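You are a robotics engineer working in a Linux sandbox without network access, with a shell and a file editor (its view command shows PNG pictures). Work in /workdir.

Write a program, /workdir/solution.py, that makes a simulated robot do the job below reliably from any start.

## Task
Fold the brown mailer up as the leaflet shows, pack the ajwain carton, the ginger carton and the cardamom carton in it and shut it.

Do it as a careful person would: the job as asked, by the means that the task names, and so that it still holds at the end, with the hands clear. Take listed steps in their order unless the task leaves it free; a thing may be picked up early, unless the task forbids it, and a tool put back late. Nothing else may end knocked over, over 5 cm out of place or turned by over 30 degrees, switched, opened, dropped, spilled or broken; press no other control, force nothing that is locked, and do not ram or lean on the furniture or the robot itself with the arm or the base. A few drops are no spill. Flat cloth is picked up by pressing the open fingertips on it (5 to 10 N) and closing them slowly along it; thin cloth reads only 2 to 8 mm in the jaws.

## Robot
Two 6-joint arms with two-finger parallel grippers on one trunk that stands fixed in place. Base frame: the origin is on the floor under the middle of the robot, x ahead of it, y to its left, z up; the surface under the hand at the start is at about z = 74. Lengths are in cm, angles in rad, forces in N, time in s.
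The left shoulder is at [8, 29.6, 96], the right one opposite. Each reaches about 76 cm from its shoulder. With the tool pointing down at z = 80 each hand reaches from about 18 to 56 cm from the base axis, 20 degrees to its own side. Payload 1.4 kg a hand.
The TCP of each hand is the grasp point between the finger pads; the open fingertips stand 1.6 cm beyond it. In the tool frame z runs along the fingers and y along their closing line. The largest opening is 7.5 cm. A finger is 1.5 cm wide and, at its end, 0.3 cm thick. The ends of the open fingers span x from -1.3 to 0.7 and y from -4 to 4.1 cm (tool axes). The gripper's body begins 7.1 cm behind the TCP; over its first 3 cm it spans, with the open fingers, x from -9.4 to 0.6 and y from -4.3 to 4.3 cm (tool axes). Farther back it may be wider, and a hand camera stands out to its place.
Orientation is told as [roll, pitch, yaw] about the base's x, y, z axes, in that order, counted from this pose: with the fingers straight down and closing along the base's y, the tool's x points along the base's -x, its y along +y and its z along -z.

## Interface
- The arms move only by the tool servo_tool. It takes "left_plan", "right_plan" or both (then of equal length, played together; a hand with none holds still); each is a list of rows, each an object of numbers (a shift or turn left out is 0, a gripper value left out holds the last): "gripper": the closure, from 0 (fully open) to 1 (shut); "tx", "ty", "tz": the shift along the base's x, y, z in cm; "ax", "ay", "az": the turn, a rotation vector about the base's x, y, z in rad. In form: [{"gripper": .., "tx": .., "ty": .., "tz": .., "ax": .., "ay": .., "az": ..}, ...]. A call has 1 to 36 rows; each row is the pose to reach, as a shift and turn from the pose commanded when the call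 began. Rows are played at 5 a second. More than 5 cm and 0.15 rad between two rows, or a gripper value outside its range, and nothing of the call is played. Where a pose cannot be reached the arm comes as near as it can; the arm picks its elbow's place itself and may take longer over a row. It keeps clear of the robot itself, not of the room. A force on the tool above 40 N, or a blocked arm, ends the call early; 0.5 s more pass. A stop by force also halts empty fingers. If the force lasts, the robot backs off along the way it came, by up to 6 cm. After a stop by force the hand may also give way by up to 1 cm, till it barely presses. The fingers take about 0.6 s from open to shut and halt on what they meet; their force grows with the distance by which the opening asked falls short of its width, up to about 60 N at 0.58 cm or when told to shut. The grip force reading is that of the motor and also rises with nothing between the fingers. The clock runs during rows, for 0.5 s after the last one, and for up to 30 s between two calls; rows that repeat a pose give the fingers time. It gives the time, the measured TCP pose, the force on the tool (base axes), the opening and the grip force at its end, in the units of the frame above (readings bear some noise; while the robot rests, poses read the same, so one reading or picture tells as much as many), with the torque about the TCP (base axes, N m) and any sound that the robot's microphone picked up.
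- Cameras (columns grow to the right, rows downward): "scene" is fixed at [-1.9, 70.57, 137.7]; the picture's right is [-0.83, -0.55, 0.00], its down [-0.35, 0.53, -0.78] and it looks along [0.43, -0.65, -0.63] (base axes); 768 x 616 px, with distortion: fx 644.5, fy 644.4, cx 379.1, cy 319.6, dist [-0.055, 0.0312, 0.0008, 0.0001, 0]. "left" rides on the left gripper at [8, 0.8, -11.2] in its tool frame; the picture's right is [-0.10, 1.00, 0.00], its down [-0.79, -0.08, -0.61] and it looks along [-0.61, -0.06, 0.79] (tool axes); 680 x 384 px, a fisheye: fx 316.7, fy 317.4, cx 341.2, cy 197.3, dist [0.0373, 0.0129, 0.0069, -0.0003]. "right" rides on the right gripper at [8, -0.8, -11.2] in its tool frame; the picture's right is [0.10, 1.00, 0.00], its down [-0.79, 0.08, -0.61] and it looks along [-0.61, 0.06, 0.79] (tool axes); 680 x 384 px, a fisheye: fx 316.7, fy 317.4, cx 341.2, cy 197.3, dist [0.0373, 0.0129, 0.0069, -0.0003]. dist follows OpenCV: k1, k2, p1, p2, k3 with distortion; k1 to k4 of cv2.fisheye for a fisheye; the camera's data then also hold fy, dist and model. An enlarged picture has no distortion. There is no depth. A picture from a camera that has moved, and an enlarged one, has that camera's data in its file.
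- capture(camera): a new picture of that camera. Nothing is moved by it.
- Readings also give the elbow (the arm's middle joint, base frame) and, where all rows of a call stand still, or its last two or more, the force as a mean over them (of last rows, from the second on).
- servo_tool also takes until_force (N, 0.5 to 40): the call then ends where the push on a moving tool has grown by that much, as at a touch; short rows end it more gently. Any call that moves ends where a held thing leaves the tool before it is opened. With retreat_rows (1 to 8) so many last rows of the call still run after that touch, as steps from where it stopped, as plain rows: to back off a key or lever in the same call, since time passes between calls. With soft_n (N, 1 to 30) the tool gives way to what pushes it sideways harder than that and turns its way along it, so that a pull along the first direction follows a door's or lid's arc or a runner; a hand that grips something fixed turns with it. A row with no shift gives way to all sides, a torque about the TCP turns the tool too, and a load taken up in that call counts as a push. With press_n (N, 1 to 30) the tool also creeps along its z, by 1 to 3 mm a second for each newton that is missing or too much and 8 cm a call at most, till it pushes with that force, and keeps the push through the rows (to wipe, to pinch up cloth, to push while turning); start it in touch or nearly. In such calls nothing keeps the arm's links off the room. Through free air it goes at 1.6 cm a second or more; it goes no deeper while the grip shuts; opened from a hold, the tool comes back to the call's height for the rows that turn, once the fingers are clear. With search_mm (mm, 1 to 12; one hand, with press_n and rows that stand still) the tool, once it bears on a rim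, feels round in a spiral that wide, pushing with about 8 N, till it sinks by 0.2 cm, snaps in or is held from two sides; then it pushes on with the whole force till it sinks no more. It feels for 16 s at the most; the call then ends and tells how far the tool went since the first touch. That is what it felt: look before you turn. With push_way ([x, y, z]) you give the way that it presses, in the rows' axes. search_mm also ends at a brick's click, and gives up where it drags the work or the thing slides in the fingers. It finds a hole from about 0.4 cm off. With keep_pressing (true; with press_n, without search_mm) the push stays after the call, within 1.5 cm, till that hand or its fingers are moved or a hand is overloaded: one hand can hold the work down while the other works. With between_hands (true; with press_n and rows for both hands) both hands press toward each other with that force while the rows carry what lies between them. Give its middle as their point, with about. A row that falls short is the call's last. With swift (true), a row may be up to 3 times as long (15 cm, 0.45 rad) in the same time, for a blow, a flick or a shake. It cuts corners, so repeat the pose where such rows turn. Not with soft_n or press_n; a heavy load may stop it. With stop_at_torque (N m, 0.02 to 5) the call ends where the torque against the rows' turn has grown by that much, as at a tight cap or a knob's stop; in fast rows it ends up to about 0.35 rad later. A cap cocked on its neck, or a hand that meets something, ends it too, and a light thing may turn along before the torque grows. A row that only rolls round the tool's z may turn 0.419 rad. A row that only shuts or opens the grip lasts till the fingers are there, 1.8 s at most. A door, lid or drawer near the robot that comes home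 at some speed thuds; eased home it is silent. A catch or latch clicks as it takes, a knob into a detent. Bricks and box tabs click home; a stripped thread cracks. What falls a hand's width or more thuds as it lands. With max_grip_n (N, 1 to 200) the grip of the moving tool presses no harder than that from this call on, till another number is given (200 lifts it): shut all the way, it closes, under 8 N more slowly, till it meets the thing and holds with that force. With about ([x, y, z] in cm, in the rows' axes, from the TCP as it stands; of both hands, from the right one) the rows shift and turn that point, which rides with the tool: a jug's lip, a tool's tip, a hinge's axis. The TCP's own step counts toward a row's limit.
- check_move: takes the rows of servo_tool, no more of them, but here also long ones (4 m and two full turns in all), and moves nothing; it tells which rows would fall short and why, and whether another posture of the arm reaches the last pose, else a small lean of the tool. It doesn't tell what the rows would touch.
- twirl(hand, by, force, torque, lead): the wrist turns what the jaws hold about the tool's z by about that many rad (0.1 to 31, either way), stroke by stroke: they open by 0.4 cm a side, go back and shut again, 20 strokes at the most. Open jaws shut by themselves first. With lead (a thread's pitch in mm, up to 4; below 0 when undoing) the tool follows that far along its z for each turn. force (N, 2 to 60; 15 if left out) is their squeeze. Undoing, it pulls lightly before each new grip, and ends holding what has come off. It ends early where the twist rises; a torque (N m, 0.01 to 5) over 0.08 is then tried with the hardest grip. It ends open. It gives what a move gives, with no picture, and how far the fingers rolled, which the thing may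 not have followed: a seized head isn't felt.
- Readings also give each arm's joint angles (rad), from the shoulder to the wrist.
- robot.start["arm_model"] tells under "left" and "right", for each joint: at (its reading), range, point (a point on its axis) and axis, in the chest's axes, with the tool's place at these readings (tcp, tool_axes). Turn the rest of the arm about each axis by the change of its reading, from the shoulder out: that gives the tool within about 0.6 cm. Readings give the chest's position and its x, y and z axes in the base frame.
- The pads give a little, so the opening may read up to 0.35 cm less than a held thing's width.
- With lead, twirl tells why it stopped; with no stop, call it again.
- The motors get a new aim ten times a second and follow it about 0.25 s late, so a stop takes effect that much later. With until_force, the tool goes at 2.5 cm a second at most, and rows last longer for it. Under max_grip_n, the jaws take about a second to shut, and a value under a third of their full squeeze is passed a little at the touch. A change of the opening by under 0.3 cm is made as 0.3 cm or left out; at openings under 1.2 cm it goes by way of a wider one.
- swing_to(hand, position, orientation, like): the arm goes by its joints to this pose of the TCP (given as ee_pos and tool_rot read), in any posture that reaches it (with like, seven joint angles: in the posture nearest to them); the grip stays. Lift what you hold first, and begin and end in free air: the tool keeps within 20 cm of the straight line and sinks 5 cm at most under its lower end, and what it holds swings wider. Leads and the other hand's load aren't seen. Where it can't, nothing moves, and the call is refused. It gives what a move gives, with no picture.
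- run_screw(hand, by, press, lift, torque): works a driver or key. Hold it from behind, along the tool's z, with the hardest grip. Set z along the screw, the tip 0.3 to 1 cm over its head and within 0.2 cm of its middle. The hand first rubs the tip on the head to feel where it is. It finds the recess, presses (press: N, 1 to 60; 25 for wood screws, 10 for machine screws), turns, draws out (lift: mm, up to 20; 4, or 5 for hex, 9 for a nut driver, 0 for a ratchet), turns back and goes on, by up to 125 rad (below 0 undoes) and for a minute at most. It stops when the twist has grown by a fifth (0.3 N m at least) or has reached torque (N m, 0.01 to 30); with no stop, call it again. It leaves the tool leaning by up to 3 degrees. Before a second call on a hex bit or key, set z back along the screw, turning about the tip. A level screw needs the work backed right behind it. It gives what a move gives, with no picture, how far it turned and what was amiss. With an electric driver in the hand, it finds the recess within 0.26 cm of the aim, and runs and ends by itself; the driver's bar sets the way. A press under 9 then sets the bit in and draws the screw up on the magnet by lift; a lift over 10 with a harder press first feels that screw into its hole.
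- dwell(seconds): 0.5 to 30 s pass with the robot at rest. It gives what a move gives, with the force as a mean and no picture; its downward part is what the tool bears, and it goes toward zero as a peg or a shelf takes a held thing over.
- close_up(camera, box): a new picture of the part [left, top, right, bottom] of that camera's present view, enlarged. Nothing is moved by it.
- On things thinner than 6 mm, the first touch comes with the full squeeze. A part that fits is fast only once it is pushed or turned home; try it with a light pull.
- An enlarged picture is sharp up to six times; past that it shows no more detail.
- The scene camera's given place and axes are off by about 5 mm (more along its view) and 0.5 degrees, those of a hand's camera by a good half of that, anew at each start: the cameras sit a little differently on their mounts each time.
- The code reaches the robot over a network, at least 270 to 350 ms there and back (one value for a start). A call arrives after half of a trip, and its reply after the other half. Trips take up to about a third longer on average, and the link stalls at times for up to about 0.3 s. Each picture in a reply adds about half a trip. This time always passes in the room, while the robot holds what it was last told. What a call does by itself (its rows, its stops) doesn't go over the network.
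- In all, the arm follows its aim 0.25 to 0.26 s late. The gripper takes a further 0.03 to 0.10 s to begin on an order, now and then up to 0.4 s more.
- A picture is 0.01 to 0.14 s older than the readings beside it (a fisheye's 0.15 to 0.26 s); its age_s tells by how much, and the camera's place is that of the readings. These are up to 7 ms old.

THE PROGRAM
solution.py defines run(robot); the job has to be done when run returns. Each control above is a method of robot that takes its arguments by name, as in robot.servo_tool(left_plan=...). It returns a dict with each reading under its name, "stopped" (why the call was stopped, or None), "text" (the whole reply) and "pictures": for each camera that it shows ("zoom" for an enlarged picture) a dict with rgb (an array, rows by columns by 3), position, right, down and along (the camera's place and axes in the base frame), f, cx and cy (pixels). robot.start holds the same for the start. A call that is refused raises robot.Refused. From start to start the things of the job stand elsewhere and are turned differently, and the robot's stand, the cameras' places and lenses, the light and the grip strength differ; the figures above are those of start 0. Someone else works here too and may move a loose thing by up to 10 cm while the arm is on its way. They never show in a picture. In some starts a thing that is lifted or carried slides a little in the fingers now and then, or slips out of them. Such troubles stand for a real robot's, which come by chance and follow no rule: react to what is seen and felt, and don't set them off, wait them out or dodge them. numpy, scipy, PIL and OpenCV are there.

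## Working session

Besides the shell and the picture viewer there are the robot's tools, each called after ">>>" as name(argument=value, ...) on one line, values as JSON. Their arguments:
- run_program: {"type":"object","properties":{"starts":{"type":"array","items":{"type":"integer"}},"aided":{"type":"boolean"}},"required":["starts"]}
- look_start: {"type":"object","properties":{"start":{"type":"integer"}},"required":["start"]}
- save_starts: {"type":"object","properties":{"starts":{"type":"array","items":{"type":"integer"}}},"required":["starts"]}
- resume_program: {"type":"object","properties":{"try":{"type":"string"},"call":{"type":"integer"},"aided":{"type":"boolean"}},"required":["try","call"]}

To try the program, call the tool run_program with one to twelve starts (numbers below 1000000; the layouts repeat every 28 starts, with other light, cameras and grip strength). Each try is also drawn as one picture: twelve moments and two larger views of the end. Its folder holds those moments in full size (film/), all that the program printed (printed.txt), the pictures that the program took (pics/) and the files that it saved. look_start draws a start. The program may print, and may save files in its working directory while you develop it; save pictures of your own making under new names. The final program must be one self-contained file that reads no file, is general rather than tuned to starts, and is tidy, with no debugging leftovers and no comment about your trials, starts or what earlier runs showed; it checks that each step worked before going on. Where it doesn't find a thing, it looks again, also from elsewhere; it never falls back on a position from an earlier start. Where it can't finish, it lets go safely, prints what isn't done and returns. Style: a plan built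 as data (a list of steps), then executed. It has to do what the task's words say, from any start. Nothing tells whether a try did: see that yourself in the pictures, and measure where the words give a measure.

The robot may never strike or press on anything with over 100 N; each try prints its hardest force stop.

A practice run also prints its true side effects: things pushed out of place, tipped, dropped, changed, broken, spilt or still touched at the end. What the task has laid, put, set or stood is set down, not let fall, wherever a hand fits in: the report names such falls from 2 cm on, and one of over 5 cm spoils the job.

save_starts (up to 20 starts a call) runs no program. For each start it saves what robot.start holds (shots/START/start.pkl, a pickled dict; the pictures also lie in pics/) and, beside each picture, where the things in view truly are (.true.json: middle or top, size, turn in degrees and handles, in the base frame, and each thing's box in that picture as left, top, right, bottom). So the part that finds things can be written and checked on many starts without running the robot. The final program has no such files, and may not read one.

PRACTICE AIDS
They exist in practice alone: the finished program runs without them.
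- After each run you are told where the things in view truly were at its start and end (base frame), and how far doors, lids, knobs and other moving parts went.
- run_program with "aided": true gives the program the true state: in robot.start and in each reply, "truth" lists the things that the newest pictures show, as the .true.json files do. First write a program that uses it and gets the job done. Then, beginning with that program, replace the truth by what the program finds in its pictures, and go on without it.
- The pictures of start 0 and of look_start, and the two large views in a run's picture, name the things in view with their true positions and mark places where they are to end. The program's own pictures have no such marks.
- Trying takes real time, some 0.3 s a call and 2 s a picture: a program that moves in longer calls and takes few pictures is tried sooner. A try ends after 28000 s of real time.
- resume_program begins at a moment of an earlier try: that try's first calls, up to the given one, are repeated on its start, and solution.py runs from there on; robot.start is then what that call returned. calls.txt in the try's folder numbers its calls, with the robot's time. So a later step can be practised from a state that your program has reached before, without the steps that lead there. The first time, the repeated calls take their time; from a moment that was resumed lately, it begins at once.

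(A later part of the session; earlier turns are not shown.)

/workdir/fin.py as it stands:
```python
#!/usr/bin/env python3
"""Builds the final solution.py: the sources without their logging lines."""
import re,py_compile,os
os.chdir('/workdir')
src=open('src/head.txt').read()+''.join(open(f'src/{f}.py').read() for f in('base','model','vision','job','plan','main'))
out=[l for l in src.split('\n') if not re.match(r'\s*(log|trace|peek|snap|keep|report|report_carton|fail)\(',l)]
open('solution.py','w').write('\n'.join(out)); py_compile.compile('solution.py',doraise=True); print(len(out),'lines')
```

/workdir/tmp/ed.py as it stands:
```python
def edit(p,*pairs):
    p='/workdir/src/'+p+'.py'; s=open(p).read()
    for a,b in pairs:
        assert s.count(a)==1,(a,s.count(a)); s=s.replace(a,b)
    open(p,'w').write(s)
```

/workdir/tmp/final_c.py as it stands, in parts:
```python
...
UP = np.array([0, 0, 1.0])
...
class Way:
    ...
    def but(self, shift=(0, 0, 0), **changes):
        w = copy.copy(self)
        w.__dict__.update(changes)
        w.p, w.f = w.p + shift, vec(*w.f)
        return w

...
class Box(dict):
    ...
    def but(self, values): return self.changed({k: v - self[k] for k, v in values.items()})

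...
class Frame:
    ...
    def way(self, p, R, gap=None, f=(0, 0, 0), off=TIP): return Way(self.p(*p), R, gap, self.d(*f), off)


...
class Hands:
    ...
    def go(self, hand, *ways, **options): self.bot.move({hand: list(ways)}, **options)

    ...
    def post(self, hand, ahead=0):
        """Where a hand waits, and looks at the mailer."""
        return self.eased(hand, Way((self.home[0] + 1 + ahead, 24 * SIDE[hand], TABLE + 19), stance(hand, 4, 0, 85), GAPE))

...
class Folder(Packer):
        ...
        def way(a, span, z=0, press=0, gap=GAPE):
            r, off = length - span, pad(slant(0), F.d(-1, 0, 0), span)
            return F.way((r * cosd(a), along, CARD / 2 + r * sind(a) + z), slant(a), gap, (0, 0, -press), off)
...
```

```bash
cd /workdir && grep -n "saw \|TROUBLE\|STOP\|TEXT [^e]" runs/117_start219/log.txt | cut -c1-120; grep -o "M-\?[0-9.]*,-\?[0-9.]* y-\?[0-9]*" runs/117_start219/log.txt | awk -F'[M, ]' '{if ($2^2+$3^2>2) print}' | head; grep -h "STOP" runs/117*/log.txt | cut -c1-90 | sed 's/row [0-9]*//' | sort | uniq -c; grep -h "drag" runs/117*/log.txt | head -30 | tr '\n' ';'
```

```text
7:  saw ajwain [ 53.   18.8 -43.9] err -0.1,0.4,-0
10:  saw ajwain [ 53.   18.6 -43.9] err -0.1,0.2,-0
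17:  saw ajwain [37. 46.  0.] err -0.2,0.5,-0
23:  saw ginger [44.2 38.  56.9] err 0,0.2,0
26:  saw ginger [44.2 37.8 56.5] err 0,0.0,0
33:  saw ginger [50.9 45.9  0.4] err -0.1,0.3,-0
39:  saw cardamom [ 42.5 -42.4  60.8] err -0.2,-0.6,-1
137:   TEXT heard: click, click
146:   TEXT heard: click, click
153:  saw ajwain [37.  46.1  0. ] err -0.2,0.6,-0
163:  saw ginger [50.8 45.9  0. ] err -0.2,0.3,-0
176:  saw cardamom [ 42.5 -42.5  60.8] err -0.2,-0.7,-1
195:TROUBLE the left wing stands at 19 degrees
220:STOP stopped in row 2 (right hand): the held thing left the tool; the commanded pose is now the measured one
      1 STOP stopped in  (left hand): the held thing left the tool; the commanded pose is now
      3 STOP stopped in  (right hand): the held thing left the tool; the commanded pose is no
  drag 0 miss 11.33 force 5.5;  drag 1 miss 1.28 force 5.5;  drag 0 miss 4.00 force 5.5;  drag 0 miss 11.12 force 5.5;  drag 0 miss 10.80 force 5.5;  drag 1 miss 1.62 force 5.5;  drag 0 miss 4.09 force 5.5;  drag 0 miss 11.11 force 5.5;  drag 0 miss 10.90 force 5.5;  drag 1 miss 1.66 force 5.5;  drag 0 miss 6.63 force 5.5;  drag 0 miss 11.33 force 5.5;  drag 1 miss 8.24 force 7.0;  drag 2 miss 1.34 force 7.0;  drag 0 miss 11.24 force 5.5;  drag 1 miss 1.76 force 5.5;
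```

```bash
cd /workdir && sed -n 268,296p src/job.py; for r in 117_start304 117_start305 117_start213; do ./st.sh $r 5 5 150; done
```

```text
        return None if found is None else vec(*found[:2] - tip[:2], 0) @ self.arm[hand].pose()[1]

    def pick(self, hand, name, way):
        """Takes a carton gently and lifts it a little; returns the fingertips' height over its bottom, and its place in the jaws."""
        self.go(hand, way.but(UP * 3.5))
        self.settle(hand, way.but(UP * 3.5), rounds=1)
        self.go(hand, way, step=1.5, hold=1)
        self.settle(hand, way, 0.25, 1)
        held = self.squeeze(hand, self.arm[hand].aim.but(gap=0), 8, CARTONS[name][1] - 0.05)
        bottom = self.arm[hand].tip()[2] - TABLE
        if not held or bottom > 1.2: raise Trouble(f'the jaws missed the {name} carton')
        self.load = hand, name, way
        self.go(hand, way.but(UP * 2, gap=0), step=1.5, hold=1, carrying=True)
        return bottom, self.in_jaws(hand, name, bottom)

    def put(self, hand, name, way, room):
        """Sets the held carton down at the waypoint, opens the jaws by so much, and rises."""
        self.go(hand, way.but(UP * 2.5, gap=0), step=2, hold=1, carrying=True)
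        self.settle(hand, way.but(UP * 2.5, gap=0), rounds=2)
        way = self.arm[hand].aim.but(UP * -2.5)
        self.go(hand, way.but(f=-1.0 * UP), step=0.8, hold=2)
        trace(self, 'put')
        self.load, way = None, way.but(gap=CARTONS[name][1] + room)
        self.go(hand, way, hold=3, max_grip_n=200)
        self.go(hand, way.but(UP * 3), step=1.5)

    def put_back(self):
        """A carton that is still in the jaws goes back to where it was taken."""
        (hand, name, way), self.load = self.load, None
[5] lift the edge of the front wall call 87 t=139
  holding left 24
  squeezed 7.0 M0,0.1 y0 |l -3.0,4.7,0.8 e0,-0.1,0.4 P-0,-0,-24 |r -4.1,-6.8,0.3 P0,-0,-20
  prised |r -4.2,-5.5,0.2 P1,-0,-20
  look6 41.1,-6.6,-20 leak0.4 err 0.2,0.0,-0.1
TROUBLE the front stands at -1 degrees
  fail M-0.2,-0.1 y0
  look7 41.1,-6.6,-20 leak0.4 err 0.1,0,-0.1
  holding left 24
  squeezed 6.67 M-0.1,0 y0 |r -3.9,-6.7,0.4 P-0,-0,-21
  prised F=36 |r -4.2,-6.3,0.9 P0,0,-21
  look8 41.2,-6.6,-20 leak0.4 err 0.2,0.0,-0.0
  end M-0.2,-0.1 y0 F=12
[5] lift the edge of the front wall call 110 t=176
  holding right 24
  squeezed 6.6 |l 3.9,-6.6,0.3 P0,-0,-21 |r 3.1,4.7,0.5 P0,0,-23
  prised F=35 |l 4.2,-6.3,0.8 P-0,0,-20
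  look5 41.4,7.7,-160 leak0.5 err 0.2,-0.1,0.1
TROUBLE the front stands at 6 degrees
  fail M0.1,-0.2 y-0 F=7
  look6 41.4,7.7,-160 leak0.5 err 0.2,-0.1,0.1
  holding right 24
  squeezed 6.76 M0.2,-0.2 y-0 F=5 |l 3.9,-6.5,0.3 P0,-0,-20 |r 3.1,4.8,0.5 P0,0,-23
  prised F=42 |l 4.1,-6.2,0.7 P-0,0,-21
  look7 41.4,7.7,-160 leak0.5 err 0.2,-0.1,0.1
  end M0.1,-0.1 y-0 F=14
[5] lift the edge of the front wall call 119 t=176
  holding right 23
  squeezed 6.54 |l 4.0,-6.4,0.3 P-0,-1,-19 |r 2.9,4.8,0.7 P0,-0,-23
  prised F=36 |l 4.1,-6.3,0.8 P-0,-0,-21
  look6 41.0,6.9,-157 leak0.1 err 0.1,0.0,0.5
TROUBLE the front stands at 6 degrees
  fail M0.1,0 y-1 F=7
  look7 41.1,6.9,-157 leak0.1 err 0.1,0,0.5
  holding right 24
  squeezed 6.79 M0.1,-0.2 y-1 |l 3.9,-6.4,0.3 P-0,-1,-20
  prised F=42 |l 4.1,-6.2,0.7 P-0,0,-21
  look8 41.1,6.9,-157 leak0.1 err 0.1,-0.1,0.5
  end M0.1,-0.1 y-0 F=15
```

```bash
cd /workdir && cat > tmp/e3.py <<'EOF'
import sys
sys.path.insert(0,'tmp')
from ed import edit
edit('job',
('''        self.go(hand, way(90, 0), way(90, 0).but(UP * 8), self.post(hand))
''','''        self.go(hand, way(90, 0), hold=1)
        self.go(hand, way(90, 0).but(UP * 2.5), step=1, hold=1)
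        self.go(hand, way(90, 0).but(UP * 8), self.post(hand))
'''))
EOF
python3 tmp/e3.py && ./fin.py && cp solution.py tmp/final_d.py && rm -rf tmp/src_d && cp -r src tmp/src_d && diff tmp/final_c.py tmp/final_d.py; cat src/head.txt src/main.py; python3 -m pyflakes solution.py 2>&1 | head
```

```text
1576 lines
592,594c592,596
<     """The ways that a crease might stand: anyhow, or near its angle. A side may be straight, curled, or stand in the box."""
<     if not sweep: return [{name: box[name] + d} for d in (-16, -12, -8, -4, -2, 2, 4, 8, 12, 16)]
<     if not name.endswith('outer'): return [{name: a} for a in range(-75 * name.endswith(('ear', 'lid', 'wing')), 125, 5)]
---
>     """The ways that a crease might stand: anyhow, or near its angle. The front and back spring back to about upright;
>     a side may be straight, curled, or stand in the box."""
>     possible = lambda angles: [{name: a} for a in angles if a < 96 or name not in ('front', 'back')]
>     if not sweep: return possible(box[name] + vec(-16, -12, -8, -4, -2, 2, 4, 8, 12, 16))
>     if not name.endswith('outer'): return possible(range(-75 * name.endswith(('ear', 'lid', 'wing')), 125, 5))
1499c1501,1503
<         self.go(hand, way(90, 0), way(90, 0).but(UP * 8), self.post(hand))
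---
>         self.go(hand, way(90, 0), hold=1)
>         self.go(hand, way(90, 0).but(UP * 2.5), step=1, hold=1)
>         self.go(hand, way(90, 0).but(UP * 8), self.post(hand))
"""Folds the mailer, packs the three cartons in it and shuts it.

A model of the mailer's panels is fitted to the hand cameras' pictures. It gives the mailer's pose and the angle of each
crease, and on the flat blank it also calibrates the arms. PLAN, at the end, lists the steps; each is checked by a new look.
"""


def run(robot):
    job = Folder(robot)
    for i, step in enumerate(PLAN):
        try:
            carry_out(job, step)
        except Trouble as why:
            print(f'Stopped, because {why}. Not done:', '; '.join(left.words for left in PLAN[i:]))
            return
    print('The mailer is folded, packed and shut.')
python3.13: No module named pyflakes
```

>>> run_program(starts=[222,223,224,225,226,227,228,229,230,231,232,233])

```text
start 222: the program ran to its end; ended at 1227 s after 569 calls; force stops 0; side effects: none; picture: runs/123_start222/film.png
truly, at the start (base frame, cm): brown mailer middle [44.1, 14.1, 74.1], turned 97.0 degrees; ajwain carton middle [31.2, 44.7, 74.8], turned -176.0 degrees; brown mailer inside top [43.7, 14.1, 74.3], turned 97.0 degrees; ginger carton middle [50.0, 44.2, 74.8], turned 136.0 degrees; cardamom carton middle [45.5, -28.2, 74.8], turned -73.0 degrees; brown mailer left lid wing middle [27.3, 0.4, 74.1], turned to 0.0 degrees (shut 90.0, open 0.0); brown mailer left back ear middle [36.6, 1.0, 74.1], turned to 0.0 degrees (shut 90.0, open 0.0); brown mailer right back ear middle [33.5, 24.9, 74.1], turned to -0.0 degrees (shut 90.0, open 0.0); brown mailer lid middle [25.8, 11.7, 74.1], turned to -0.0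 degrees (shut 90.0, open 0.0); brown mailer right lid wing middle [24.4, 23.1, 74.1], turned to 0.0 degrees (shut 90.0, open 0.0); brown mailer right wall top middle [41.9, 31.4, 74.1], turned to 0.0 degrees (shut 90.0, open 0.0); brown mailer tuck flap middle [17.1, 10.6, 74.1], turned to -0.0 degrees (shut 90.0, open 0.0); brown mailer right inner wall middle [41.4, 35.3, 74.1], turned to 0.0 degrees (shut 90.0, open 0.0); brown mailer right outer wall middle [42.4, 27.5, 74.1], turned to -0.0 degrees (shut 90.0, open 0.0); brown mailer back wall middle [34.9, 12.9, 74.1], turned to -0.0 degrees (shut 90.0, open 0.0); brown mailer left outer wall middle [45.8, 0.7, 74.1], turned to -0.0 degrees (shut 90.0, open 0.0)
truly, at the end (base frame, cm): brown mailer right wall top middle [40.7, -10.5, 81.4], turned to 90.8 degrees (shut 90.0, open 0.0); brown mailer left wall top middle [41.4, 8.6, 81.4], turned to 92.6 degrees (shut 90.0, open 0.0); brown mailer right outer wall middle [40.6, -10.8, 77.8], turned to 89.6 degrees (shut 90.0, open 0.0); brown mailer right lid wing middle [40.9, -9.7, 78.5], turned to 90.1 degrees (shut 90.0, open 0.0); brown mailer right inner wall middle [40.7, -10.1, 77.8], turned to 88.7 degrees (shut 90.0, open 0.0); brown mailer left outer wall middle [41.4, 8.9, 77.8], turned to 89.6 degrees (shut 90.0, open 0.0); brown mailer left lid wing middle [41.6, 7.7, 78.5], turned to 89.6 degrees (shut 90.0, open 0.0); brown mailer left inner wall middle [41.4, 8.2, 77.8], turned to 86.9 degrees (shut 90.0, open 0.0); brown mailer lid middle [41.1, -1.0, 81.2], turned to 91.5 degrees (shut 90.0, open 0.0); brown mailer back wall middle [46.6, -1.2, 77.8], turned to 90.9 degrees (shut 90.0, open 0.0); brown mailer tuck flap middle [35.6, -0.7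, 77.7], turned to 88.2 degrees (shut 90.0, open 0.0); brown mailer front wall middle [35.3, -0.7, 77.8], turned to 89.4 degrees (shut 90.0, open 0.0)
truly, parts that move: brown mailer left lid wing turns from 90 (shut) to 0 (open) degrees: 0 at the start, -3.9 to 150.5 on the way, 89.6 at the end; brown mailer left back ear turns from 90 (shut) to 0 (open) degrees: 0 at the start, -59.4 to 153.2 on the way, 89.5 at the end; brown mailer right back ear turns from 90 (shut) to 0 (open) degrees: -0 at the start, -59.4 to 154.2 on the way, 89.5 at the end; brown mailer lid turns from 90 (shut) to 0 (open) degrees: -0 at the start, -29.3 to 91.5 on the way, 91.5 at the end; brown mailer right lid wing turns from 90 (shut) to 0 (open) degrees: 0 at the start, 0 to 151.2 on the way, 90.1 at the end; brown mailer right wall top turns from 90 (shut) to 0 (open) degrees: 0 at the start, -0.1 to 99.4 on the way, 90.8 at the end; brown mailer tuck flap turns from 90 (shut) to 0 (open) degrees: -0 at the start, -0 to 125.2 on the way, 88.2 at the end; brown mailer right inner wall turns from 90 (shut) to 0 (open) degrees: 0 at the start, 0 to 111.2 on the way, 88.7 at the end
The mailer is folded, packed and shut.

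start 223: the program ran to its end; ended at 1285 s after 584 calls; force stops 1, the hardest at 40 N; side effects: none; picture: runs/123_start223/film.png
truly, at the start (base frame, cm): brown mailer middle [41.3, -10.1, 74.1], turned -107.0 degrees; ajwain carton middle [37.7, 19.1, 74.8], turned -127.0 degrees; brown mailer inside top [41.7, -10.2, 74.3], turned -107.0 degrees; ginger carton middle [43.3, 34.1, 74.8], turned 73.0 degrees; cardamom carton middle [43.7, -39.5, 74.8], turned 81.0 degrees; brown mailer right outer wall middle [37.5, -23.0, 74.1], turned to -0.0 degrees (shut 90.0, open 0.0); brown mailer right front ear middle [29.1, -19.0, 74.1], turned to -0.0 degrees (shut 90.0, open 0.0); brown mailer right wall top middle [36.3, -26.9, 74.1], turned to 0.0 degrees (shut 90.0, open 0.0); brown mailer right inner wall middle [35.2, -30.6, 74.1], turned to 0.0 degrees (shut 90.0, open 0.0); brown mailer left front ear middle [36.0, 4.0, 74.1], turned to -0.0 degrees (shut 90.0, open 0.0); brown mailer front wall middle [32.4, -7.4, 74.1], turned to -0.0 degrees (shut 90.0, open 0.0); brown mailer right back ear middle [46.7, -24.2, 74.1], turned to 0.0 degrees (shut 90.0, open 0.0); brown mailer back wall middle [50.2, -12.7, 74.1], turned to -0.0 degrees (shut 90.0, open 0.0); brown mailer left inner wall middle [47.4, 10.4, 74.1], turned to 0.0 degrees (shut 90.0, open 0.0); brown mailer left wall top middle [46.3, 6.7, 74.1], turned to 0.0 degrees (shut 90.0, open 0.0); brown mailer left outer wall middle [45.2, 2.8, 74.1], turned to -0.0 degrees (shut 90.0, open 0.0)
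truly, at the end (base frame, cm): brown mailer right wall top middle [39.4, -9.6, 81.4], turned to 90.8 degrees (shut 90.0, open 0.0); brown mailer left wall top middle [40.0, 9.4, 81.5], turned to 89.9 degrees (shut 90.0, open 0.0); brown mailer right outer wall middle [39.4, -10.0, 77.8], turned to 89.6 degrees (shut 90.0, open 0.0); brown mailer right lid wing middle [39.7, -8.8, 78.5], turned to 91.0 degrees (shut 90.0, open 0.0); brown mailer left outer wall middle [40.0, 9.7, 77.8], turned to 89.6 degrees (shut 90.0, open 0.0); brown mailer right inner wall middle [39.4, -9.2, 77.8], turned to 88.7 degrees (shut 90.0, open 0.0); brown mailer left lid wing middle [40.1, 8.6, 78.5], turned to 90.4 degrees (shut 90.0, open 0.0); brown mailer left inner wall middle [39.9, 9.0, 77.9], turned to 89.5 degrees (shut 90.0, open 0.0); brown mailer lid middle [39.7, -0.1, 81.2], turned to 91.5 degrees (shut 90.0, open 0.0); brown mailer back wall middle [45.3, -0.3, 77.8], turned to 90.9 degrees (shut 90.0, open 0.0); brown mailer front wall middle [34.0, 0.0, 77.8], turned to 89.4 degrees (shut 90.0, open 0.0)
truly, parts that move: brown mailer right outer wall turns from 90 (shut) to 0 (open) degrees: -0 at the start, -0 to 90.4 on the way, 89.6 at the end; brown mailer right front ear turns from 90 (shut) to 0 (open) degrees: -0 at the start, -41.9 to 157 on the way, 89.5 at the end; brown mailer right wall top turns from 90 (shut) to 0 (open) degrees: 0 at the start, 0 to 99.4 on the way, 90.8 at the end; brown mailer right inner wall turns from 90 (shut) to 0 (open) degrees: 0 at the start, 0 to 111 on the way, 88.7 at the end; brown mailer left front ear turns from 90 (shut) to 0 (open) degrees: -0 at the start, -41.9 to 151.8 on the way, 89.5 at the end; brown mailer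 front wall turns from 90 (shut) to 0 (open) degrees: -0 at the start, -0 to 150.5 on the way, 89.4 at the end; brown mailer right back ear turns from 90 (shut) to 0 (open) degrees: 0 at the start, -61.4 to 156.8 on the way, 89.5 at the end; brown mailer back wall turns from 90 (shut) to 0 (open) degrees: -0 at the start, -0 to 156 on the way, 90.9 at the end
The mailer is folded, packed and shut.

start 224: the program ran to its end; ended at 1389 s after 625 calls; force stops 0; side effects: none; picture: runs/123_start224/film.png
truly, at the start (base frame, cm): brown mailer middle [43.7, 1.6, 74.1], turned -68.0 degrees; ajwain carton middle [25.9, 29.6, 74.8], turned 24.0 degrees; brown mailer inside top [44.1, 1.7, 74.3], turned -68.0 degrees; ginger carton middle [31.0, 40.2, 74.8], turned -130.0 degrees; cardamom carton middle [35.0, -31.8, 74.8], turned 28.0 degrees; brown mailer right front ear middle [39.8, -13.0, 74.1], turned to -0.0 degrees (shut 90.0, open 0.0); brown mailer left inner wall middle [35.6, 21.4, 74.1], turned to 0.0 degrees (shut 90.0, open 0.0); brown mailer front wall middle [35.2, -1.9, 74.1], turned to 0.0 degrees (shut 90.0, open 0.0); brown mailer left wall top middle [37.1, 17.8, 74.1], turned to 0.0 degrees (shut 90.0, open 0.0); brown mailer left outer wall middle [38.6, 14.1, 74.1], turned to -0.0 degrees (shut 90.0, open 0.0); brown mailer right outer wall middle [48.9, -10.9, 74.1], turned to -0.0 degrees (shut 90.0, open 0.0); brown mailer left back ear middle [47.6, 16.2, 74.1], turned to 0.0 degrees (shut 90.0, open 0.0); brown mailer right wall top middle [50.4, -14.6, 74.1], turned to 0.0 degrees (shut 90.0, open 0.0); brown mailer left front ear middle [30.7, 9.2, 74.1], turned to -0.0 degrees (shut 90.0, open 0.0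); brown mailer right inner wall middle [51.9, -18.2, 74.1], turned to 0.0 degrees (shut 90.0, open 0.0); brown mailer left lid wing middle [56.4, 19.1, 74.1], turned to 0.0 degrees (shut 90.0, open 0.0)
truly, at the end (base frame, cm): brown mailer left wall top middle [40.6, 10.6, 81.4], turned to 93.9 degrees (shut 90.0, open 0.0); brown mailer right wall top middle [40.9, -8.4, 81.4], turned to 90.6 degrees (shut 90.0, open 0.0); brown mailer left outer wall middle [40.6, 10.9, 77.8], turned to 89.6 degrees (shut 90.0, open 0.0); brown mailer left lid wing middle [40.8, 9.7, 78.5], turned to 92.1 degrees (shut 90.0, open 0.0); brown mailer left inner wall middle [40.6, 10.2, 77.8], turned to 85.5 degrees (shut 90.0, open 0.0); brown mailer right outer wall middle [40.9, -8.8, 77.8], turned to 89.6 degrees (shut 90.0, open 0.0); brown mailer right lid wing middle [41.1, -7.6, 78.5], turned to 90.7 degrees (shut 90.0, open 0.0); brown mailer right inner wall middle [40.9, -8.1, 77.8], turned to 88.8 degrees (shut 90.0, open 0.0); brown mailer lid middle [40.8, 1.1, 81.2], turned to 91.4 degrees (shut 90.0, open 0.0); brown mailer back wall middle [46.3, 1.2, 77.8], turned to 91.0 degrees (shut 90.0, open 0.0); brown mailer front wall middle [35.1, 1.0, 77.8], turned to 89.4 degrees (shut 90.0, open 0.0); leaflet middle [83.4, 11.1, 87.3], turned -83.0 degrees
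truly, parts that move: brown mailer right front ear turns from 90 (shut) to 0 (open) degrees: -0 at the start, -64.8 to 158.4 on the way, 89.5 at the end; brown mailer left inner wall turns from 90 (shut) to 0 (open) degrees: 0 at the start, 0 to 110.4 on the way, 85.5 at the end; brown mailer front wall turns from 90 (shut) to 0 (open) degrees: 0 at the start, 0 to 157.1 on the way, 89.4 at the end; brown mailer left wall top turns from 90 (shut) to 0 (open) degrees: 0 at the start, 0 to 99.4 on the way, 93.9 at the end; brown mailer left outer wall turns from 90 (shut) to 0 (open) degrees: -0 at the start, -0 to 90.3 on the way, 89.6 at the end; brown mailer right outer wall turns from 90 (shut) to 0 (open) degrees: -0 at the start, -0 to 90.4 on the way, 89.6 at the end; brown mailer left back ear turns from 90 (shut) to 0 (open) degrees: 0 at the start, -67.7 to 152.8 on the way, 89.5 at the end; brown mailer right wall top turns from 90 (shut) to 0 (open) degrees: 0 at the start, 0 to 99.5 on the way, 90.6 at the end
The mailer is folded, packed and shut.

start 225: the program ran to its end; ended at 1458 s after 655 calls; force stops 0; side effects: none; picture: runs/123_start225/film.png
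truly, at the start (base frame, cm): brown mailer middle [42.8, 8.8, 74.1], turned 59.0 degrees; ajwain carton middle [38.8, 38.5, 74.8], turned -61.0 degrees; brown mailer inside top [42.4, 9.0, 74.3], turned 59.0 degrees; ginger carton middle [54.5, 40.0, 74.8], turned 123.0 degrees; cardamom carton middle [48.8, -18.8, 74.8], turned 157.0 degrees; brown mailer left back ear middle [28.7, 3.2, 74.1], turned to 0.0 degrees (shut 90.0, open 0.0); brown mailer right lid wing middle [32.8, 28.0, 74.1], turned to 0.0 degrees (shut 90.0, open 0.0); brown mailer left wall top middle [33.8, -6.2, 74.1], turned to 0.0 degrees (shut 90.0, open 0.0); brown mailer left outer wall middle [35.9, -2.8, 74.1], turned to -0.0 degrees (shut 90.0, open 0.0); brown mailer lid middle [26.9, 18.3, 74.1], turned to -0.0 degrees (shut 90.0, open 0.0); brown mailer tuck flap middle [19.4, 22.8, 74.1], turned to -0.0 degrees (shut 90.0, open 0.0); brown mailer left inner wall middle [31.8, -9.6, 74.1], turned to 0.0 degrees (shut 90.0, open 0.0); brown mailer left lid wing middle [21.1, 8.4, 74.1], turned to 0.0 degrees (shut 90.0, open 0.0); brown mailer right back ear middle [41.0, 23.8, 74.1], turned to 0.0 degrees (shut 90.0, open 0.0); brown mailer back wall middle [34.8, 13.6, 74.1], turned to -0.0 degrees (shut 90.0, open 0.0); brown mailer left front ear middle [44.5, -6.2, 74.1], turned to -0.0 degrees (shut 90.0, open 0.0)
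truly, at the end (base frame, cm): brown mailer middle [40.1, 2.0, 74.1], turned -94.0 degrees; brown mailer left wall top middle [40.7, 11.5, 81.4], turned to 92.8 degrees (shut 90.0, open 0.0); brown mailer left lid wing middle [40.4, 10.6, 79.7], turned to 92.6 degrees (shut 90.0, open 0.0); brown mailer right wall top middle [39.5, -7.5, 81.4], turned to 91.7 degrees (shut 90.0, open 0.0); brown mailer left outer wall middle [40.7, 11.8, 77.8], turned to 89.6 degrees (shut 90.0, open 0.0); brown mailer right lid wing middle [39.2, -6.6, 79.7], turned to 90.9 degrees (shut 90.0, open 0.0); brown mailer right outer wall middle [39.4, -7.9, 77.8], turned to 89.6 degrees (shut 90.0, open 0.0); brown mailer lid middle [40.2, 2.0, 82.4], turned to 79.1 degrees (shut 90.0, open 0.0); brown mailer tuck flap middle [34.8, 2.3, 80.0], turned to 99.1 degrees (shut 90.0, open 0.0); brown mailer front wall middle [34.4, 2.3, 77.8], turned to 89.6 degrees (shut 90.0, open 0.0); brown mailer back wall middle [45.7, 1.6, 77.8], turned to 91.0 degrees (shut 90.0, open 0.0); leaflet middle [81.6, 15.8, 87.3], turned -82.0 degrees
truly, parts that move: brown mailer left back ear turns from 90 (shut) to 0 (open) degrees: 0 at the start, -71.8 to 151.7 on the way, 89.5 at the end; brown mailer right lid wing turns from 90 (shut) to 0 (open) degrees: 0 at the start, -4.4 to 152.5 on the way, 90.9 at the end; brown mailer left wall top turns from 90 (shut) to 0 (open) degrees: 0 at the start, 0 to 99.4 on the way, 92.8 at the end; brown mailer left outer wall turns from 90 (shut) to 0 (open) degrees: -0 at the start, -0 to 90.3 on the way, 89.6 at the end; brown mailer lid turns from 90 (shut) to 0 (open) degrees: -0 at the start, -34.6 to 80.3 on the way, 79.1 at the end; brown mailer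 tuck flap turns from 90 (shut) to 0 (open) degrees: -0 at the start, -0 to 101.1 on the way, 99.1 at the end; brown mailer left inner wall turns from 90 (shut) to 0 (open) degrees: 0 at the start, -0.1 to 109.5 on the way, 86.6 at the end; brown mailer left lid wing turns from 90 (shut) to 0 (open) degrees: 0 at the start, -4.9 to 155 on the way, 92.6 at the end
Stopped, because the lid does not go all the way down. Not done: shut the lid

start 226: the program ran to its end; ended at 230 s after 143 calls; force stops 0; side effects: none; picture: runs/123_start226/film.png
truly, at the start (base frame, cm): brown mailer middle [45.2, 12.0, 74.1], turned -80.0 degrees; ajwain carton middle [50.9, 43.2, 74.8], turned -30.0 degrees; brown mailer inside top [45.6, 12.1, 74.3], turned -80.0 degrees; ginger carton middle [64.2, 38.0, 74.8], turned 135.0 degrees; cardamom carton middle [55.7, -37.6, 74.8], turned -46.0 degrees; brown mailer right front ear middle [38.4, -1.4, 74.1], turned to -0.0 degrees (shut 90.0, open 0.0); brown mailer front wall middle [36.1, 10.4, 74.1], turned to -0.0 degrees (shut 90.0, open 0.0); brown mailer right outer wall middle [47.7, -1.3, 74.1], turned to -0.0 degrees (shut 90.0, open 0.0); brown mailer right wall top middle [48.4, -5.2, 74.1], turned to 0.0 degrees (shut 90.0, open 0.0); brown mailer right inner wall middle [49.1, -9.0, 74.1], turned to 0.0 degrees (shut 90.0, open 0.0); brown mailer left front ear middle [34.1, 22.2, 74.1], turned to -0.0 degrees (shut 90.0, open 0.0); brown mailer right back ear middle [56.4, 1.9, 74.1], turned to 0.0 degrees (shut 90.0, open 0.0); brown mailer left outer wall middle [42.8, 25.3, 74.1], turned to -0.0 degrees (shut 90.0, open 0.0); brown mailer back wall middle [54.4, 13.7, 74.1],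 turned to -0.0 degrees (shut 90.0, open 0.0); brown mailer left inner wall middle [41.4, 33.1, 74.1], turned to 0.0 degrees (shut 90.0, open 0.0); brown mailer left wall top middle [42.1, 29.2, 74.1], turned to 0.0 degrees (shut 90.0, open 0.0)
truly, at the end (base frame, cm): brown mailer middle [45.2, 12.0, 74.1], turned -80.0 degrees; ajwain carton middle [55.0, 44.2, 74.8], turned -34.0 degrees; brown mailer inside top [45.6, 12.1, 74.3], turned -80.0 degrees; ginger carton middle [59.7, 48.1, 74.8], turned 145.0 degrees; cardamom carton middle [55.7, -37.6, 74.8], turned -46.0 degrees; brown mailer left front ear middle [34.1, 22.2, 74.1], turned to -0.0 degrees (shut 90.0, open 0.0); brown mailer left wall top middle [42.1, 29.2, 74.1], turned to 0.0 degrees (shut 90.0, open 0.0); brown mailer left inner wall middle [41.4, 33.1, 74.1], turned to 0.0 degrees (shut 90.0, open 0.0); brown mailer left outer wall middle [42.8, 25.3, 74.1], turned to -0.0 degrees (shut 90.0, open 0.0); brown mailer right inner wall middle [49.1, -9.0, 74.1], turned to 0.0 degrees (shut 90.0, open 0.0); brown mailer front wall middle [36.1, 10.4, 74.1], turned to -0.0 degrees (shut 90.0, open 0.0); brown mailer right wall top middle [48.4, -5.2, 74.1], turned to 0.0 degrees (shut 90.0, open 0.0); brown mailer left back ear middle [52.1, 25.5, 74.1], turned to 0.0 degrees (shut 90.0, open 0.0); brown mailer right outer wall middle [47.7, -1.3, 74.1], turned to -0.0 degrees (shut 90.0, open 0.0); brown mailer right front ear middle [38.4, -1.4, 74.1], turned to -0.0 degrees (shut 90.0, open 0.0); brown mailer back wall middle [54.4, 13.7, 74.1], turned to -0.0 degrees (shut 90.0, open 0.0)
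truly, parts that move: brown mailer right front ear turns from 90 (shut) to 0 (open) degrees: -0 at the start, -0 to -0 on the way, -0 at the end; brown mailer front wall turns from 90 (shut) to 0 (open) degrees: -0 at the start, -0 to -0 on the way, -0 at the end; brown mailer right outer wall turns from 90 (shut) to 0 (open) degrees: -0 at the start, -0 to -0 on the way, -0 at the end; brown mailer right wall top turns from 90 (shut) to 0 (open) degrees: 0 at the start, 0 to 0 on the way, 0 at the end; brown mailer right inner wall turns from 90 (shut) to 0 (open) degrees: 0 at the start, 0 to 0 on the way, 0 at the end; brown mailer left front ear turns from 90 (shut) to 0 (open) degrees: -0 at the start, -0 to -0 on the way, -0 at the end; brown mailer right back ear turns from 90 (shut) to 0 (open) degrees: 0 at the start, 0 to 0 on the way, 0 at the end; brown mailer left outer wall turns from 90 (shut) to 0 (open) degrees: -0 at the start, -0 to -0 on the way, -0 at the end
Stopped, because the jaws missed the ginger carton. Not done: set the ginger carton aside; set the cardamom carton aside; lay the blank across the table; lift the edge of the front wall; lift the edge of the tuck flap; raise the back wall; raise the front wall; turn the box to face the robot; fold in the left front ear; fold in the left back ear; fold in the right front ear; fold in the right back ear; lift the edge of the left side; lift the edge of the right side; set the back wall upright; roll and lock the left side; roll and lock the right side; pack the ajwain carton; pack the ginger carton; make room for the third carton; pack the cardamom carton; keep the ajwain carton off the right wall; keep the ginger carton off the left wall; fold the left lid wing; fold the right lid wing; fold the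 tuck flap; shut the lid

start 227: the program ran to its end; ended at 1296 s after 583 calls; force stops 0; side effects: none; picture: runs/123_start227/film.png
truly, at the start (base frame, cm): brown mailer middle [30.5, 4.5, 74.1], turned -116.0 degrees; ajwain carton middle [24.9, 31.0, 74.8], turned 170.0 degrees; brown mailer inside top [30.8, 4.3, 74.3], turned -116.0 degrees; ginger carton middle [33.1, 44.8, 74.8], turned -22.0 degrees; cardamom carton middle [32.7, -19.2, 74.8], turned 129.0 degrees; brown mailer right outer wall middle [24.5, -7.6, 74.1], turned to -0.0 degrees (shut 90.0, open 0.0); brown mailer front wall middle [22.1, 8.6, 74.1], turned to 0.0 degrees (shut 90.0, open 0.0); brown mailer right front ear middle [16.9, -2.2, 74.1], turned to -0.0 degrees (shut 90.0, open 0.0); brown mailer back wall middle [38.8, 0.3, 74.1], turned to -0.0 degrees (shut 90.0, open 0.0); brown mailer right wall top middle [22.7, -11.2, 74.1], turned to 0.0 degrees (shut 90.0, open 0.0); brown mailer right back ear middle [33.3, -10.4, 74.1], turned to 0.0 degrees (shut 90.0, open 0.0); brown mailer right inner wall middle [20.9, -14.7, 74.1], turned to 0.0 degrees (shut 90.0, open 0.0); brown mailer left outer wall middle [36.4, 16.6, 74.1], turned to -0.0 degrees (shut 90.0, open 0.0); brown mailer left front ear middle [27.6, 19.3, 74.1], turned to -0.0 degrees (shut 90.0, open 0.0); brown mailer left back ear middle [44.0, 11.2, 74.1], turned to 0.0 degrees (shut 90.0, open 0.0); brown mailer lid middle [47.0, -3.7, 74.1], turned to -0.0 degrees (shut 90.0, open 0.0)
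truly, at the end (base frame, cm): brown mailer left wall top middle [41.2, 9.6, 81.4], turned to 90.9 degrees (shut 90.0, open 0.0); brown mailer right wall top middle [40.7, -9.4, 81.4], turned to 90.7 degrees (shut 90.0, open 0.0); brown mailer left outer wall middle [41.2, 9.9, 77.8], turned to 89.6 degrees (shut 90.0, open 0.0); brown mailer left lid wing middle [41.4, 8.8, 78.5], turned to 89.6 degrees (shut 90.0, open 0.0); brown mailer right outer wall middle [40.7, -9.8, 77.8], turned to 89.6 degrees (shut 90.0, open 0.0); brown mailer left inner wall middle [41.2, 9.2, 77.8], turned to 88.6 degrees (shut 90.0, open 0.0); brown mailer right inner wall middle [40.7, -9.1, 77.8], turned to 88.7 degrees (shut 90.0, open 0.0); brown mailer lid middle [41.0, 0.1, 81.2], turned to 91.5 degrees (shut 90.0, open 0.0); brown mailer front wall middle [35.3, 0.2, 77.8], turned to 89.4 degrees (shut 90.0, open 0.0); brown mailer tuck flap middle [35.6, 0.2, 77.7], turned to 88.1 degrees (shut 90.0, open 0.0); brown mailer back wall middle [46.5, -0.1, 77.8], turned to 90.9 degrees (shut 90.0, open 0.0)
truly, parts that move: brown mailer right outer wall turns from 90 (shut) to 0 (open) degrees: -0 at the start, -0 to 90.4 on the way, 89.6 at the end; brown mailer front wall turns from 90 (shut) to 0 (open) degrees: 0 at the start, 0 to 154.6 on the way, 89.4 at the end; brown mailer right front ear turns from 90 (shut) to 0 (open) degrees: -0 at the start, -57.3 to 156.9 on the way, 89.5 at the end; brown mailer back wall turns from 90 (shut) to 0 (open) degrees: -0 at the start, -0 to 158.5 on the way, 90.9 at the end; brown mailer right wall top turns from 90 (shut) to 0 (open) degrees: 0 at the start, 0 to 99.2 on the way, 90.7 at the end; brown mailer right back ear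 turns from 90 (shut) to 0 (open) degrees: 0 at the start, -68.9 to 157.9 on the way, 89.5 at the end; brown mailer right inner wall turns from 90 (shut) to 0 (open) degrees: 0 at the start, 0 to 109.5 on the way, 88.7 at the end; brown mailer left outer wall turns from 90 (shut) to 0 (open) degrees: -0 at the start, -0 to 90.3 on the way, 89.6 at the end
The mailer is folded, packed and shut.

start 228: the program ran to its end; ended at 1261 s after 557 calls; force stops 0; side effects: none; picture: runs/123_start228/film.png
truly, at the start (base frame, cm): brown mailer middle [45.7, 2.5, 74.1], turned -133.0 degrees; ajwain carton middle [41.1, 31.4, 74.8], turned 73.0 degrees; brown mailer inside top [45.9, 2.2, 74.3], turned -133.0 degrees; ginger carton middle [66.1, 34.0, 74.8], turned -157.0 degrees; cardamom carton middle [33.1, -29.0, 74.8], turned 112.0 degrees; brown mailer right wall top middle [33.7, -10.3, 74.1], turned to 0.0 degrees (shut 90.0, open 0.0); brown mailer right inner wall middle [31.1, -13.2, 74.1], turned to 0.0 degrees (shut 90.0, open 0.0); brown mailer right outer wall middle [36.5, -7.4, 74.1], turned to -0.0 degrees (shut 90.0, open 0.0); brown mailer right front ear middle [30.8, 0.0, 74.1], turned to -0.0 degrees (shut 90.0, open 0.0); brown mailer left front ear middle [47.1, 17.6, 74.1], turned to -0.0 degrees (shut 90.0, open 0.0); brown mailer front wall middle [38.9, 8.8, 74.1], turned to 0.0 degrees (shut 90.0, open 0.0); brown mailer right back ear middle [44.2, -12.5, 74.1], turned to 0.0 degrees (shut 90.0, open 0.0); brown mailer left outer wall middle [54.9, 12.4, 74.1], turned to -0.0 degrees (shut 90.0, open 0.0); brown mailer left wall top middle [57.6, 15.3, 74.1], turned to 0.0 degrees (shut 90.0, open 0.0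); brown mailer back wall middle [52.5, -3.8, 74.1], turned to -0.0 degrees (shut 90.0, open 0.0); brown mailer right lid wing middle [51.3, -18.4, 74.1], turned to 0.0 degrees (shut 90.0, open 0.0)
truly, at the end (base frame, cm): brown mailer right wall top middle [39.1, -10.2, 81.5], turned to 90.0 degrees (shut 90.0, open 0.0); brown mailer left wall top middle [39.7, 8.8, 81.4], turned to 91.3 degrees (shut 90.0, open 0.0); brown mailer right outer wall middle [39.1, -10.6, 77.8], turned to 89.6 degrees (shut 90.0, open 0.0); brown mailer right lid wing middle [39.4, -9.4, 78.5], turned to 91.0 degrees (shut 90.0, open 0.0); brown mailer right inner wall middle [39.1, -9.8, 77.9], turned to 89.4 degrees (shut 90.0, open 0.0); brown mailer left outer wall middle [39.7, 9.1, 77.8], turned to 89.6 degrees (shut 90.0, open 0.0); brown mailer left lid wing middle [39.9, 8.0, 78.5], turned to 89.8 degrees (shut 90.0, open 0.0); brown mailer left inner wall middle [39.7, 8.4, 77.8], turned to 88.1 degrees (shut 90.0, open 0.0); brown mailer lid middle [39.5, -0.7, 81.2], turned to 91.5 degrees (shut 90.0, open 0.0); brown mailer back wall middle [45.0, -0.9, 77.8], turned to 90.9 degrees (shut 90.0, open 0.0); brown mailer front wall middle [33.7, -0.5, 77.8], turned to 89.4 degrees (shut 90.0, open 0.0)
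truly, parts that move: brown mailer right wall top turns from 90 (shut) to 0 (open) degrees: 0 at the start, 0 to 98.3 on the way, 90 at the end; brown mailer right inner wall turns from 90 (shut) to 0 (open) degrees: 0 at the start, 0 to 106.2 on the way, 89.4 at the end; brown mailer right outer wall turns from 90 (shut) to 0 (open) degrees: -0 at the start, -0 to 90.3 on the way, 89.6 at the end; brown mailer right front ear turns from 90 (shut) to 0 (open) degrees: -0 at the start, -50.7 to 160.4 on the way, 89.5 at the end; brown mailer left front ear turns from 90 (shut) to 0 (open) degrees: -0 at the start, -50.7 to 156.4 on the way, 89.5 at the end; brown mailer front wall turns from 90 (shut) to 0 (open) degrees: 0 at the start, 0 to 153 on the way, 89.4 at the end; brown mailer right back ear turns from 90 (shut) to 0 (open) degrees: 0 at the start, -70 to 154.6 on the way, 89.5 at the end; brown mailer left outer wall turns from 90 (shut) to 0 (open) degrees: -0 at the start, -0 to 90.3 on the way, 89.6 at the end
The mailer is folded, packed and shut.

start 229: the program ran to its end; ended at 1280 s after 573 calls; force stops 0; side effects: none; picture: runs/123_start229/film.png
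truly, at the start (base frame, cm): brown mailer middle [40.6, 1.7, 74.1], turned -111.0 degrees; ajwain carton middle [35.4, 27.9, 74.8], turned 58.0 degrees; brown mailer inside top [41.0, 1.5, 74.3], turned -111.0 degrees; ginger carton middle [48.5, 36.1, 74.8], turned 94.0 degrees; cardamom carton middle [43.6, -29.1, 74.8], turned -123.0 degrees; brown mailer left front ear middle [36.5, 16.2, 74.1], turned to -0.0 degrees (shut 90.0, open 0.0); brown mailer right outer wall middle [35.7, -10.9, 74.1], turned to -0.0 degrees (shut 90.0, open 0.0); brown mailer right front ear middle [27.7, -6.2, 74.1], turned to -0.0 degrees (shut 90.0, open 0.0); brown mailer right wall top middle [34.2, -14.6, 74.1], turned to 0.0 degrees (shut 90.0, open 0.0); brown mailer right inner wall middle [32.8, -18.3, 74.1], turned to 0.0 degrees (shut 90.0, open 0.0); brown mailer left outer wall middle [45.5, 14.3, 74.1], turned to -0.0 degrees (shut 90.0, open 0.0); brown mailer left wall top middle [47.0, 18.0, 74.1], turned to 0.0 degrees (shut 90.0, open 0.0); brown mailer front wall middle [32.0, 5.1, 74.1], turned to -0.0 degrees (shut 90.0, open 0.0); brown mailer right back ear middle [44.8, -12.8, 74.1], turned to 0.0 degrees (shut 90.0, open 0.0); brown mailer left inner wall middle [48.4, 21.6, 74.1], turned to 0.0 degrees (shut 90.0, open 0.0); brown mailer back wall middle [49.3, -1.7, 74.1], turned to -0.0 degrees (shut 90.0, open 0.0)
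truly, at the end (base frame, cm): brown mailer left wall top middle [41.4, 9.5, 81.4], turned to 90.6 degrees (shut 90.0, open 0.0); brown mailer right wall top middle [40.5, -9.5, 81.4], turned to 90.4 degrees (shut 90.0, open 0.0); brown mailer left outer wall middle [41.4, 9.8, 77.8], turned to 89.6 degrees (shut 90.0, open 0.0); brown mailer right outer wall middle [40.5, -9.9, 77.8], turned to 89.6 degrees (shut 90.0, open 0.0); brown mailer right lid wing middle [40.7, -8.8, 78.5], turned to 89.2 degrees (shut 90.0, open 0.0); brown mailer left lid wing middle [41.6, 8.6, 78.5], turned to 91.3 degrees (shut 90.0, open 0.0); brown mailer left inner wall middle [41.4, 9.1, 77.8], turned to 88.8 degrees (shut 90.0, open 0.0); brown mailer right inner wall middle [40.5, -9.1, 77.9], turned to 89.0 degrees (shut 90.0, open 0.0); brown mailer lid middle [41.0, 0.0, 81.2], turned to 91.5 degrees (shut 90.0, open 0.0); brown mailer back wall middle [46.5, -0.3, 77.8], turned to 90.9 degrees (shut 90.0, open 0.0); brown mailer front wall middle [35.3, 0.3, 77.8], turned to 89.4 degrees (shut 90.0, open 0.0)
truly, parts that move: brown mailer left front ear turns from 90 (shut) to 0 (open) degrees: -0 at the start, -47.2 to 157.1 on the way, 89.5 at the end; brown mailer right outer wall turns from 90 (shut) to 0 (open) degrees: -0 at the start, -0 to 90.3 on the way, 89.6 at the end; brown mailer right front ear turns from 90 (shut) to 0 (open) degrees: -0 at the start, -47.2 to 160.6 on the way, 89.5 at the end; brown mailer right wall top turns from 90 (shut) to 0 (open) degrees: 0 at the start, 0 to 99.4 on the way, 90.4 at the end; brown mailer right inner wall turns from 90 (shut) to 0 (open) degrees: 0 at the start, 0 to 110.4 on the way, 89 at the end; brown mailer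 left outer wall turns from 90 (shut) to 0 (open) degrees: -0 at the start, -0 to 90.4 on the way, 89.6 at the end; brown mailer left wall top turns from 90 (shut) to 0 (open) degrees: 0 at the start, 0 to 99.2 on the way, 90.6 at the end; brown mailer front wall turns from 90 (shut) to 0 (open) degrees: -0 at the start, -0 to 151.9 on the way, 89.4 at the end
The mailer is folded, packed and shut.

start 230: the program ran to its end; ended at 1255 s after 570 calls; force stops 0; side effects: none; picture: runs/123_start230/film.png
truly, at the start (base frame, cm): brown mailer middle [27.5, -6.8, 74.1], turned -103.0 degrees; ajwain carton middle [28.9, 32.4, 74.8], turned -86.0 degrees; brown mailer inside top [27.9, -6.9, 74.3], turned -103.0 degrees; ginger carton middle [57.2, 11.3, 74.8], turned -139.0 degrees; cardamom carton middle [25.6, -42.3, 74.8], turned -148.0 degrees; brown mailer right back ear middle [33.8, -20.5, 74.1], turned to 0.0 degrees (shut 90.0, open 0.0); brown mailer left inner wall middle [32.2, 14.1, 74.1], turned to 0.0 degrees (shut 90.0, open 0.0); brown mailer left wall top middle [31.3, 10.3, 74.1], turned to 0.0 degrees (shut 90.0, open 0.0); brown mailer left outer wall middle [30.5, 6.4, 74.1], turned to -0.0 degrees (shut 90.0, open 0.0); brown mailer right lid wing middle [43.0, -22.0, 74.1], turned to 0.0 degrees (shut 90.0, open 0.0); brown mailer right outer wall middle [24.6, -20.0, 74.1], turned to -0.0 degrees (shut 90.0, open 0.0); brown mailer right wall top middle [23.7, -23.9, 74.1], turned to 0.0 degrees (shut 90.0, open 0.0); brown mailer left front ear middle [21.2, 6.9, 74.1], turned to -0.0 degrees (shut 90.0, open 0.0); brown mailer back wall middle [36.6, -8.8, 74.1], turned to -0.0 degrees (shut 90.0,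 open 0.0); brown mailer left back ear middle [39.1, 2.9, 74.1], turned to 0.0 degrees (shut 90.0, open 0.0); brown mailer right inner wall middle [22.8, -27.7, 74.1], turned to 0.0 degrees (shut 90.0, open 0.0)
truly, at the end (base frame, cm): brown mailer right wall top middle [40.6, -9.4, 81.4], turned to 91.0 degrees (shut 90.0, open 0.0); brown mailer left wall top middle [41.0, 9.6, 81.4], turned to 91.3 degrees (shut 90.0, open 0.0); brown mailer right outer wall middle [40.6, -9.7, 77.8], turned to 89.6 degrees (shut 90.0, open 0.0); brown mailer right lid wing middle [40.8, -8.5, 78.5], turned to 91.2 degrees (shut 90.0, open 0.0); brown mailer left outer wall middle [41.0, 10.0, 77.8], turned to 89.6 degrees (shut 90.0, open 0.0); brown mailer right inner wall middle [40.6, -9.0, 77.8], turned to 88.4 degrees (shut 90.0, open 0.0); brown mailer left lid wing middle [41.2, 8.8, 78.5], turned to 91.0 degrees (shut 90.0, open 0.0); brown mailer left inner wall middle [41.0, 9.3, 77.8], turned to 88.1 degrees (shut 90.0, open 0.0); brown mailer lid middle [40.8, 0.1, 81.2], turned to 91.4 degrees (shut 90.0, open 0.0); brown mailer back wall middle [46.4, 0.0, 77.8], turned to 90.9 degrees (shut 90.0, open 0.0); brown mailer front wall middle [35.1, 0.3, 77.8], turned to 89.4 degrees (shut 90.0, open 0.0); leaflet middle [77.3, -15.9, 87.3], turned -94.0 degrees
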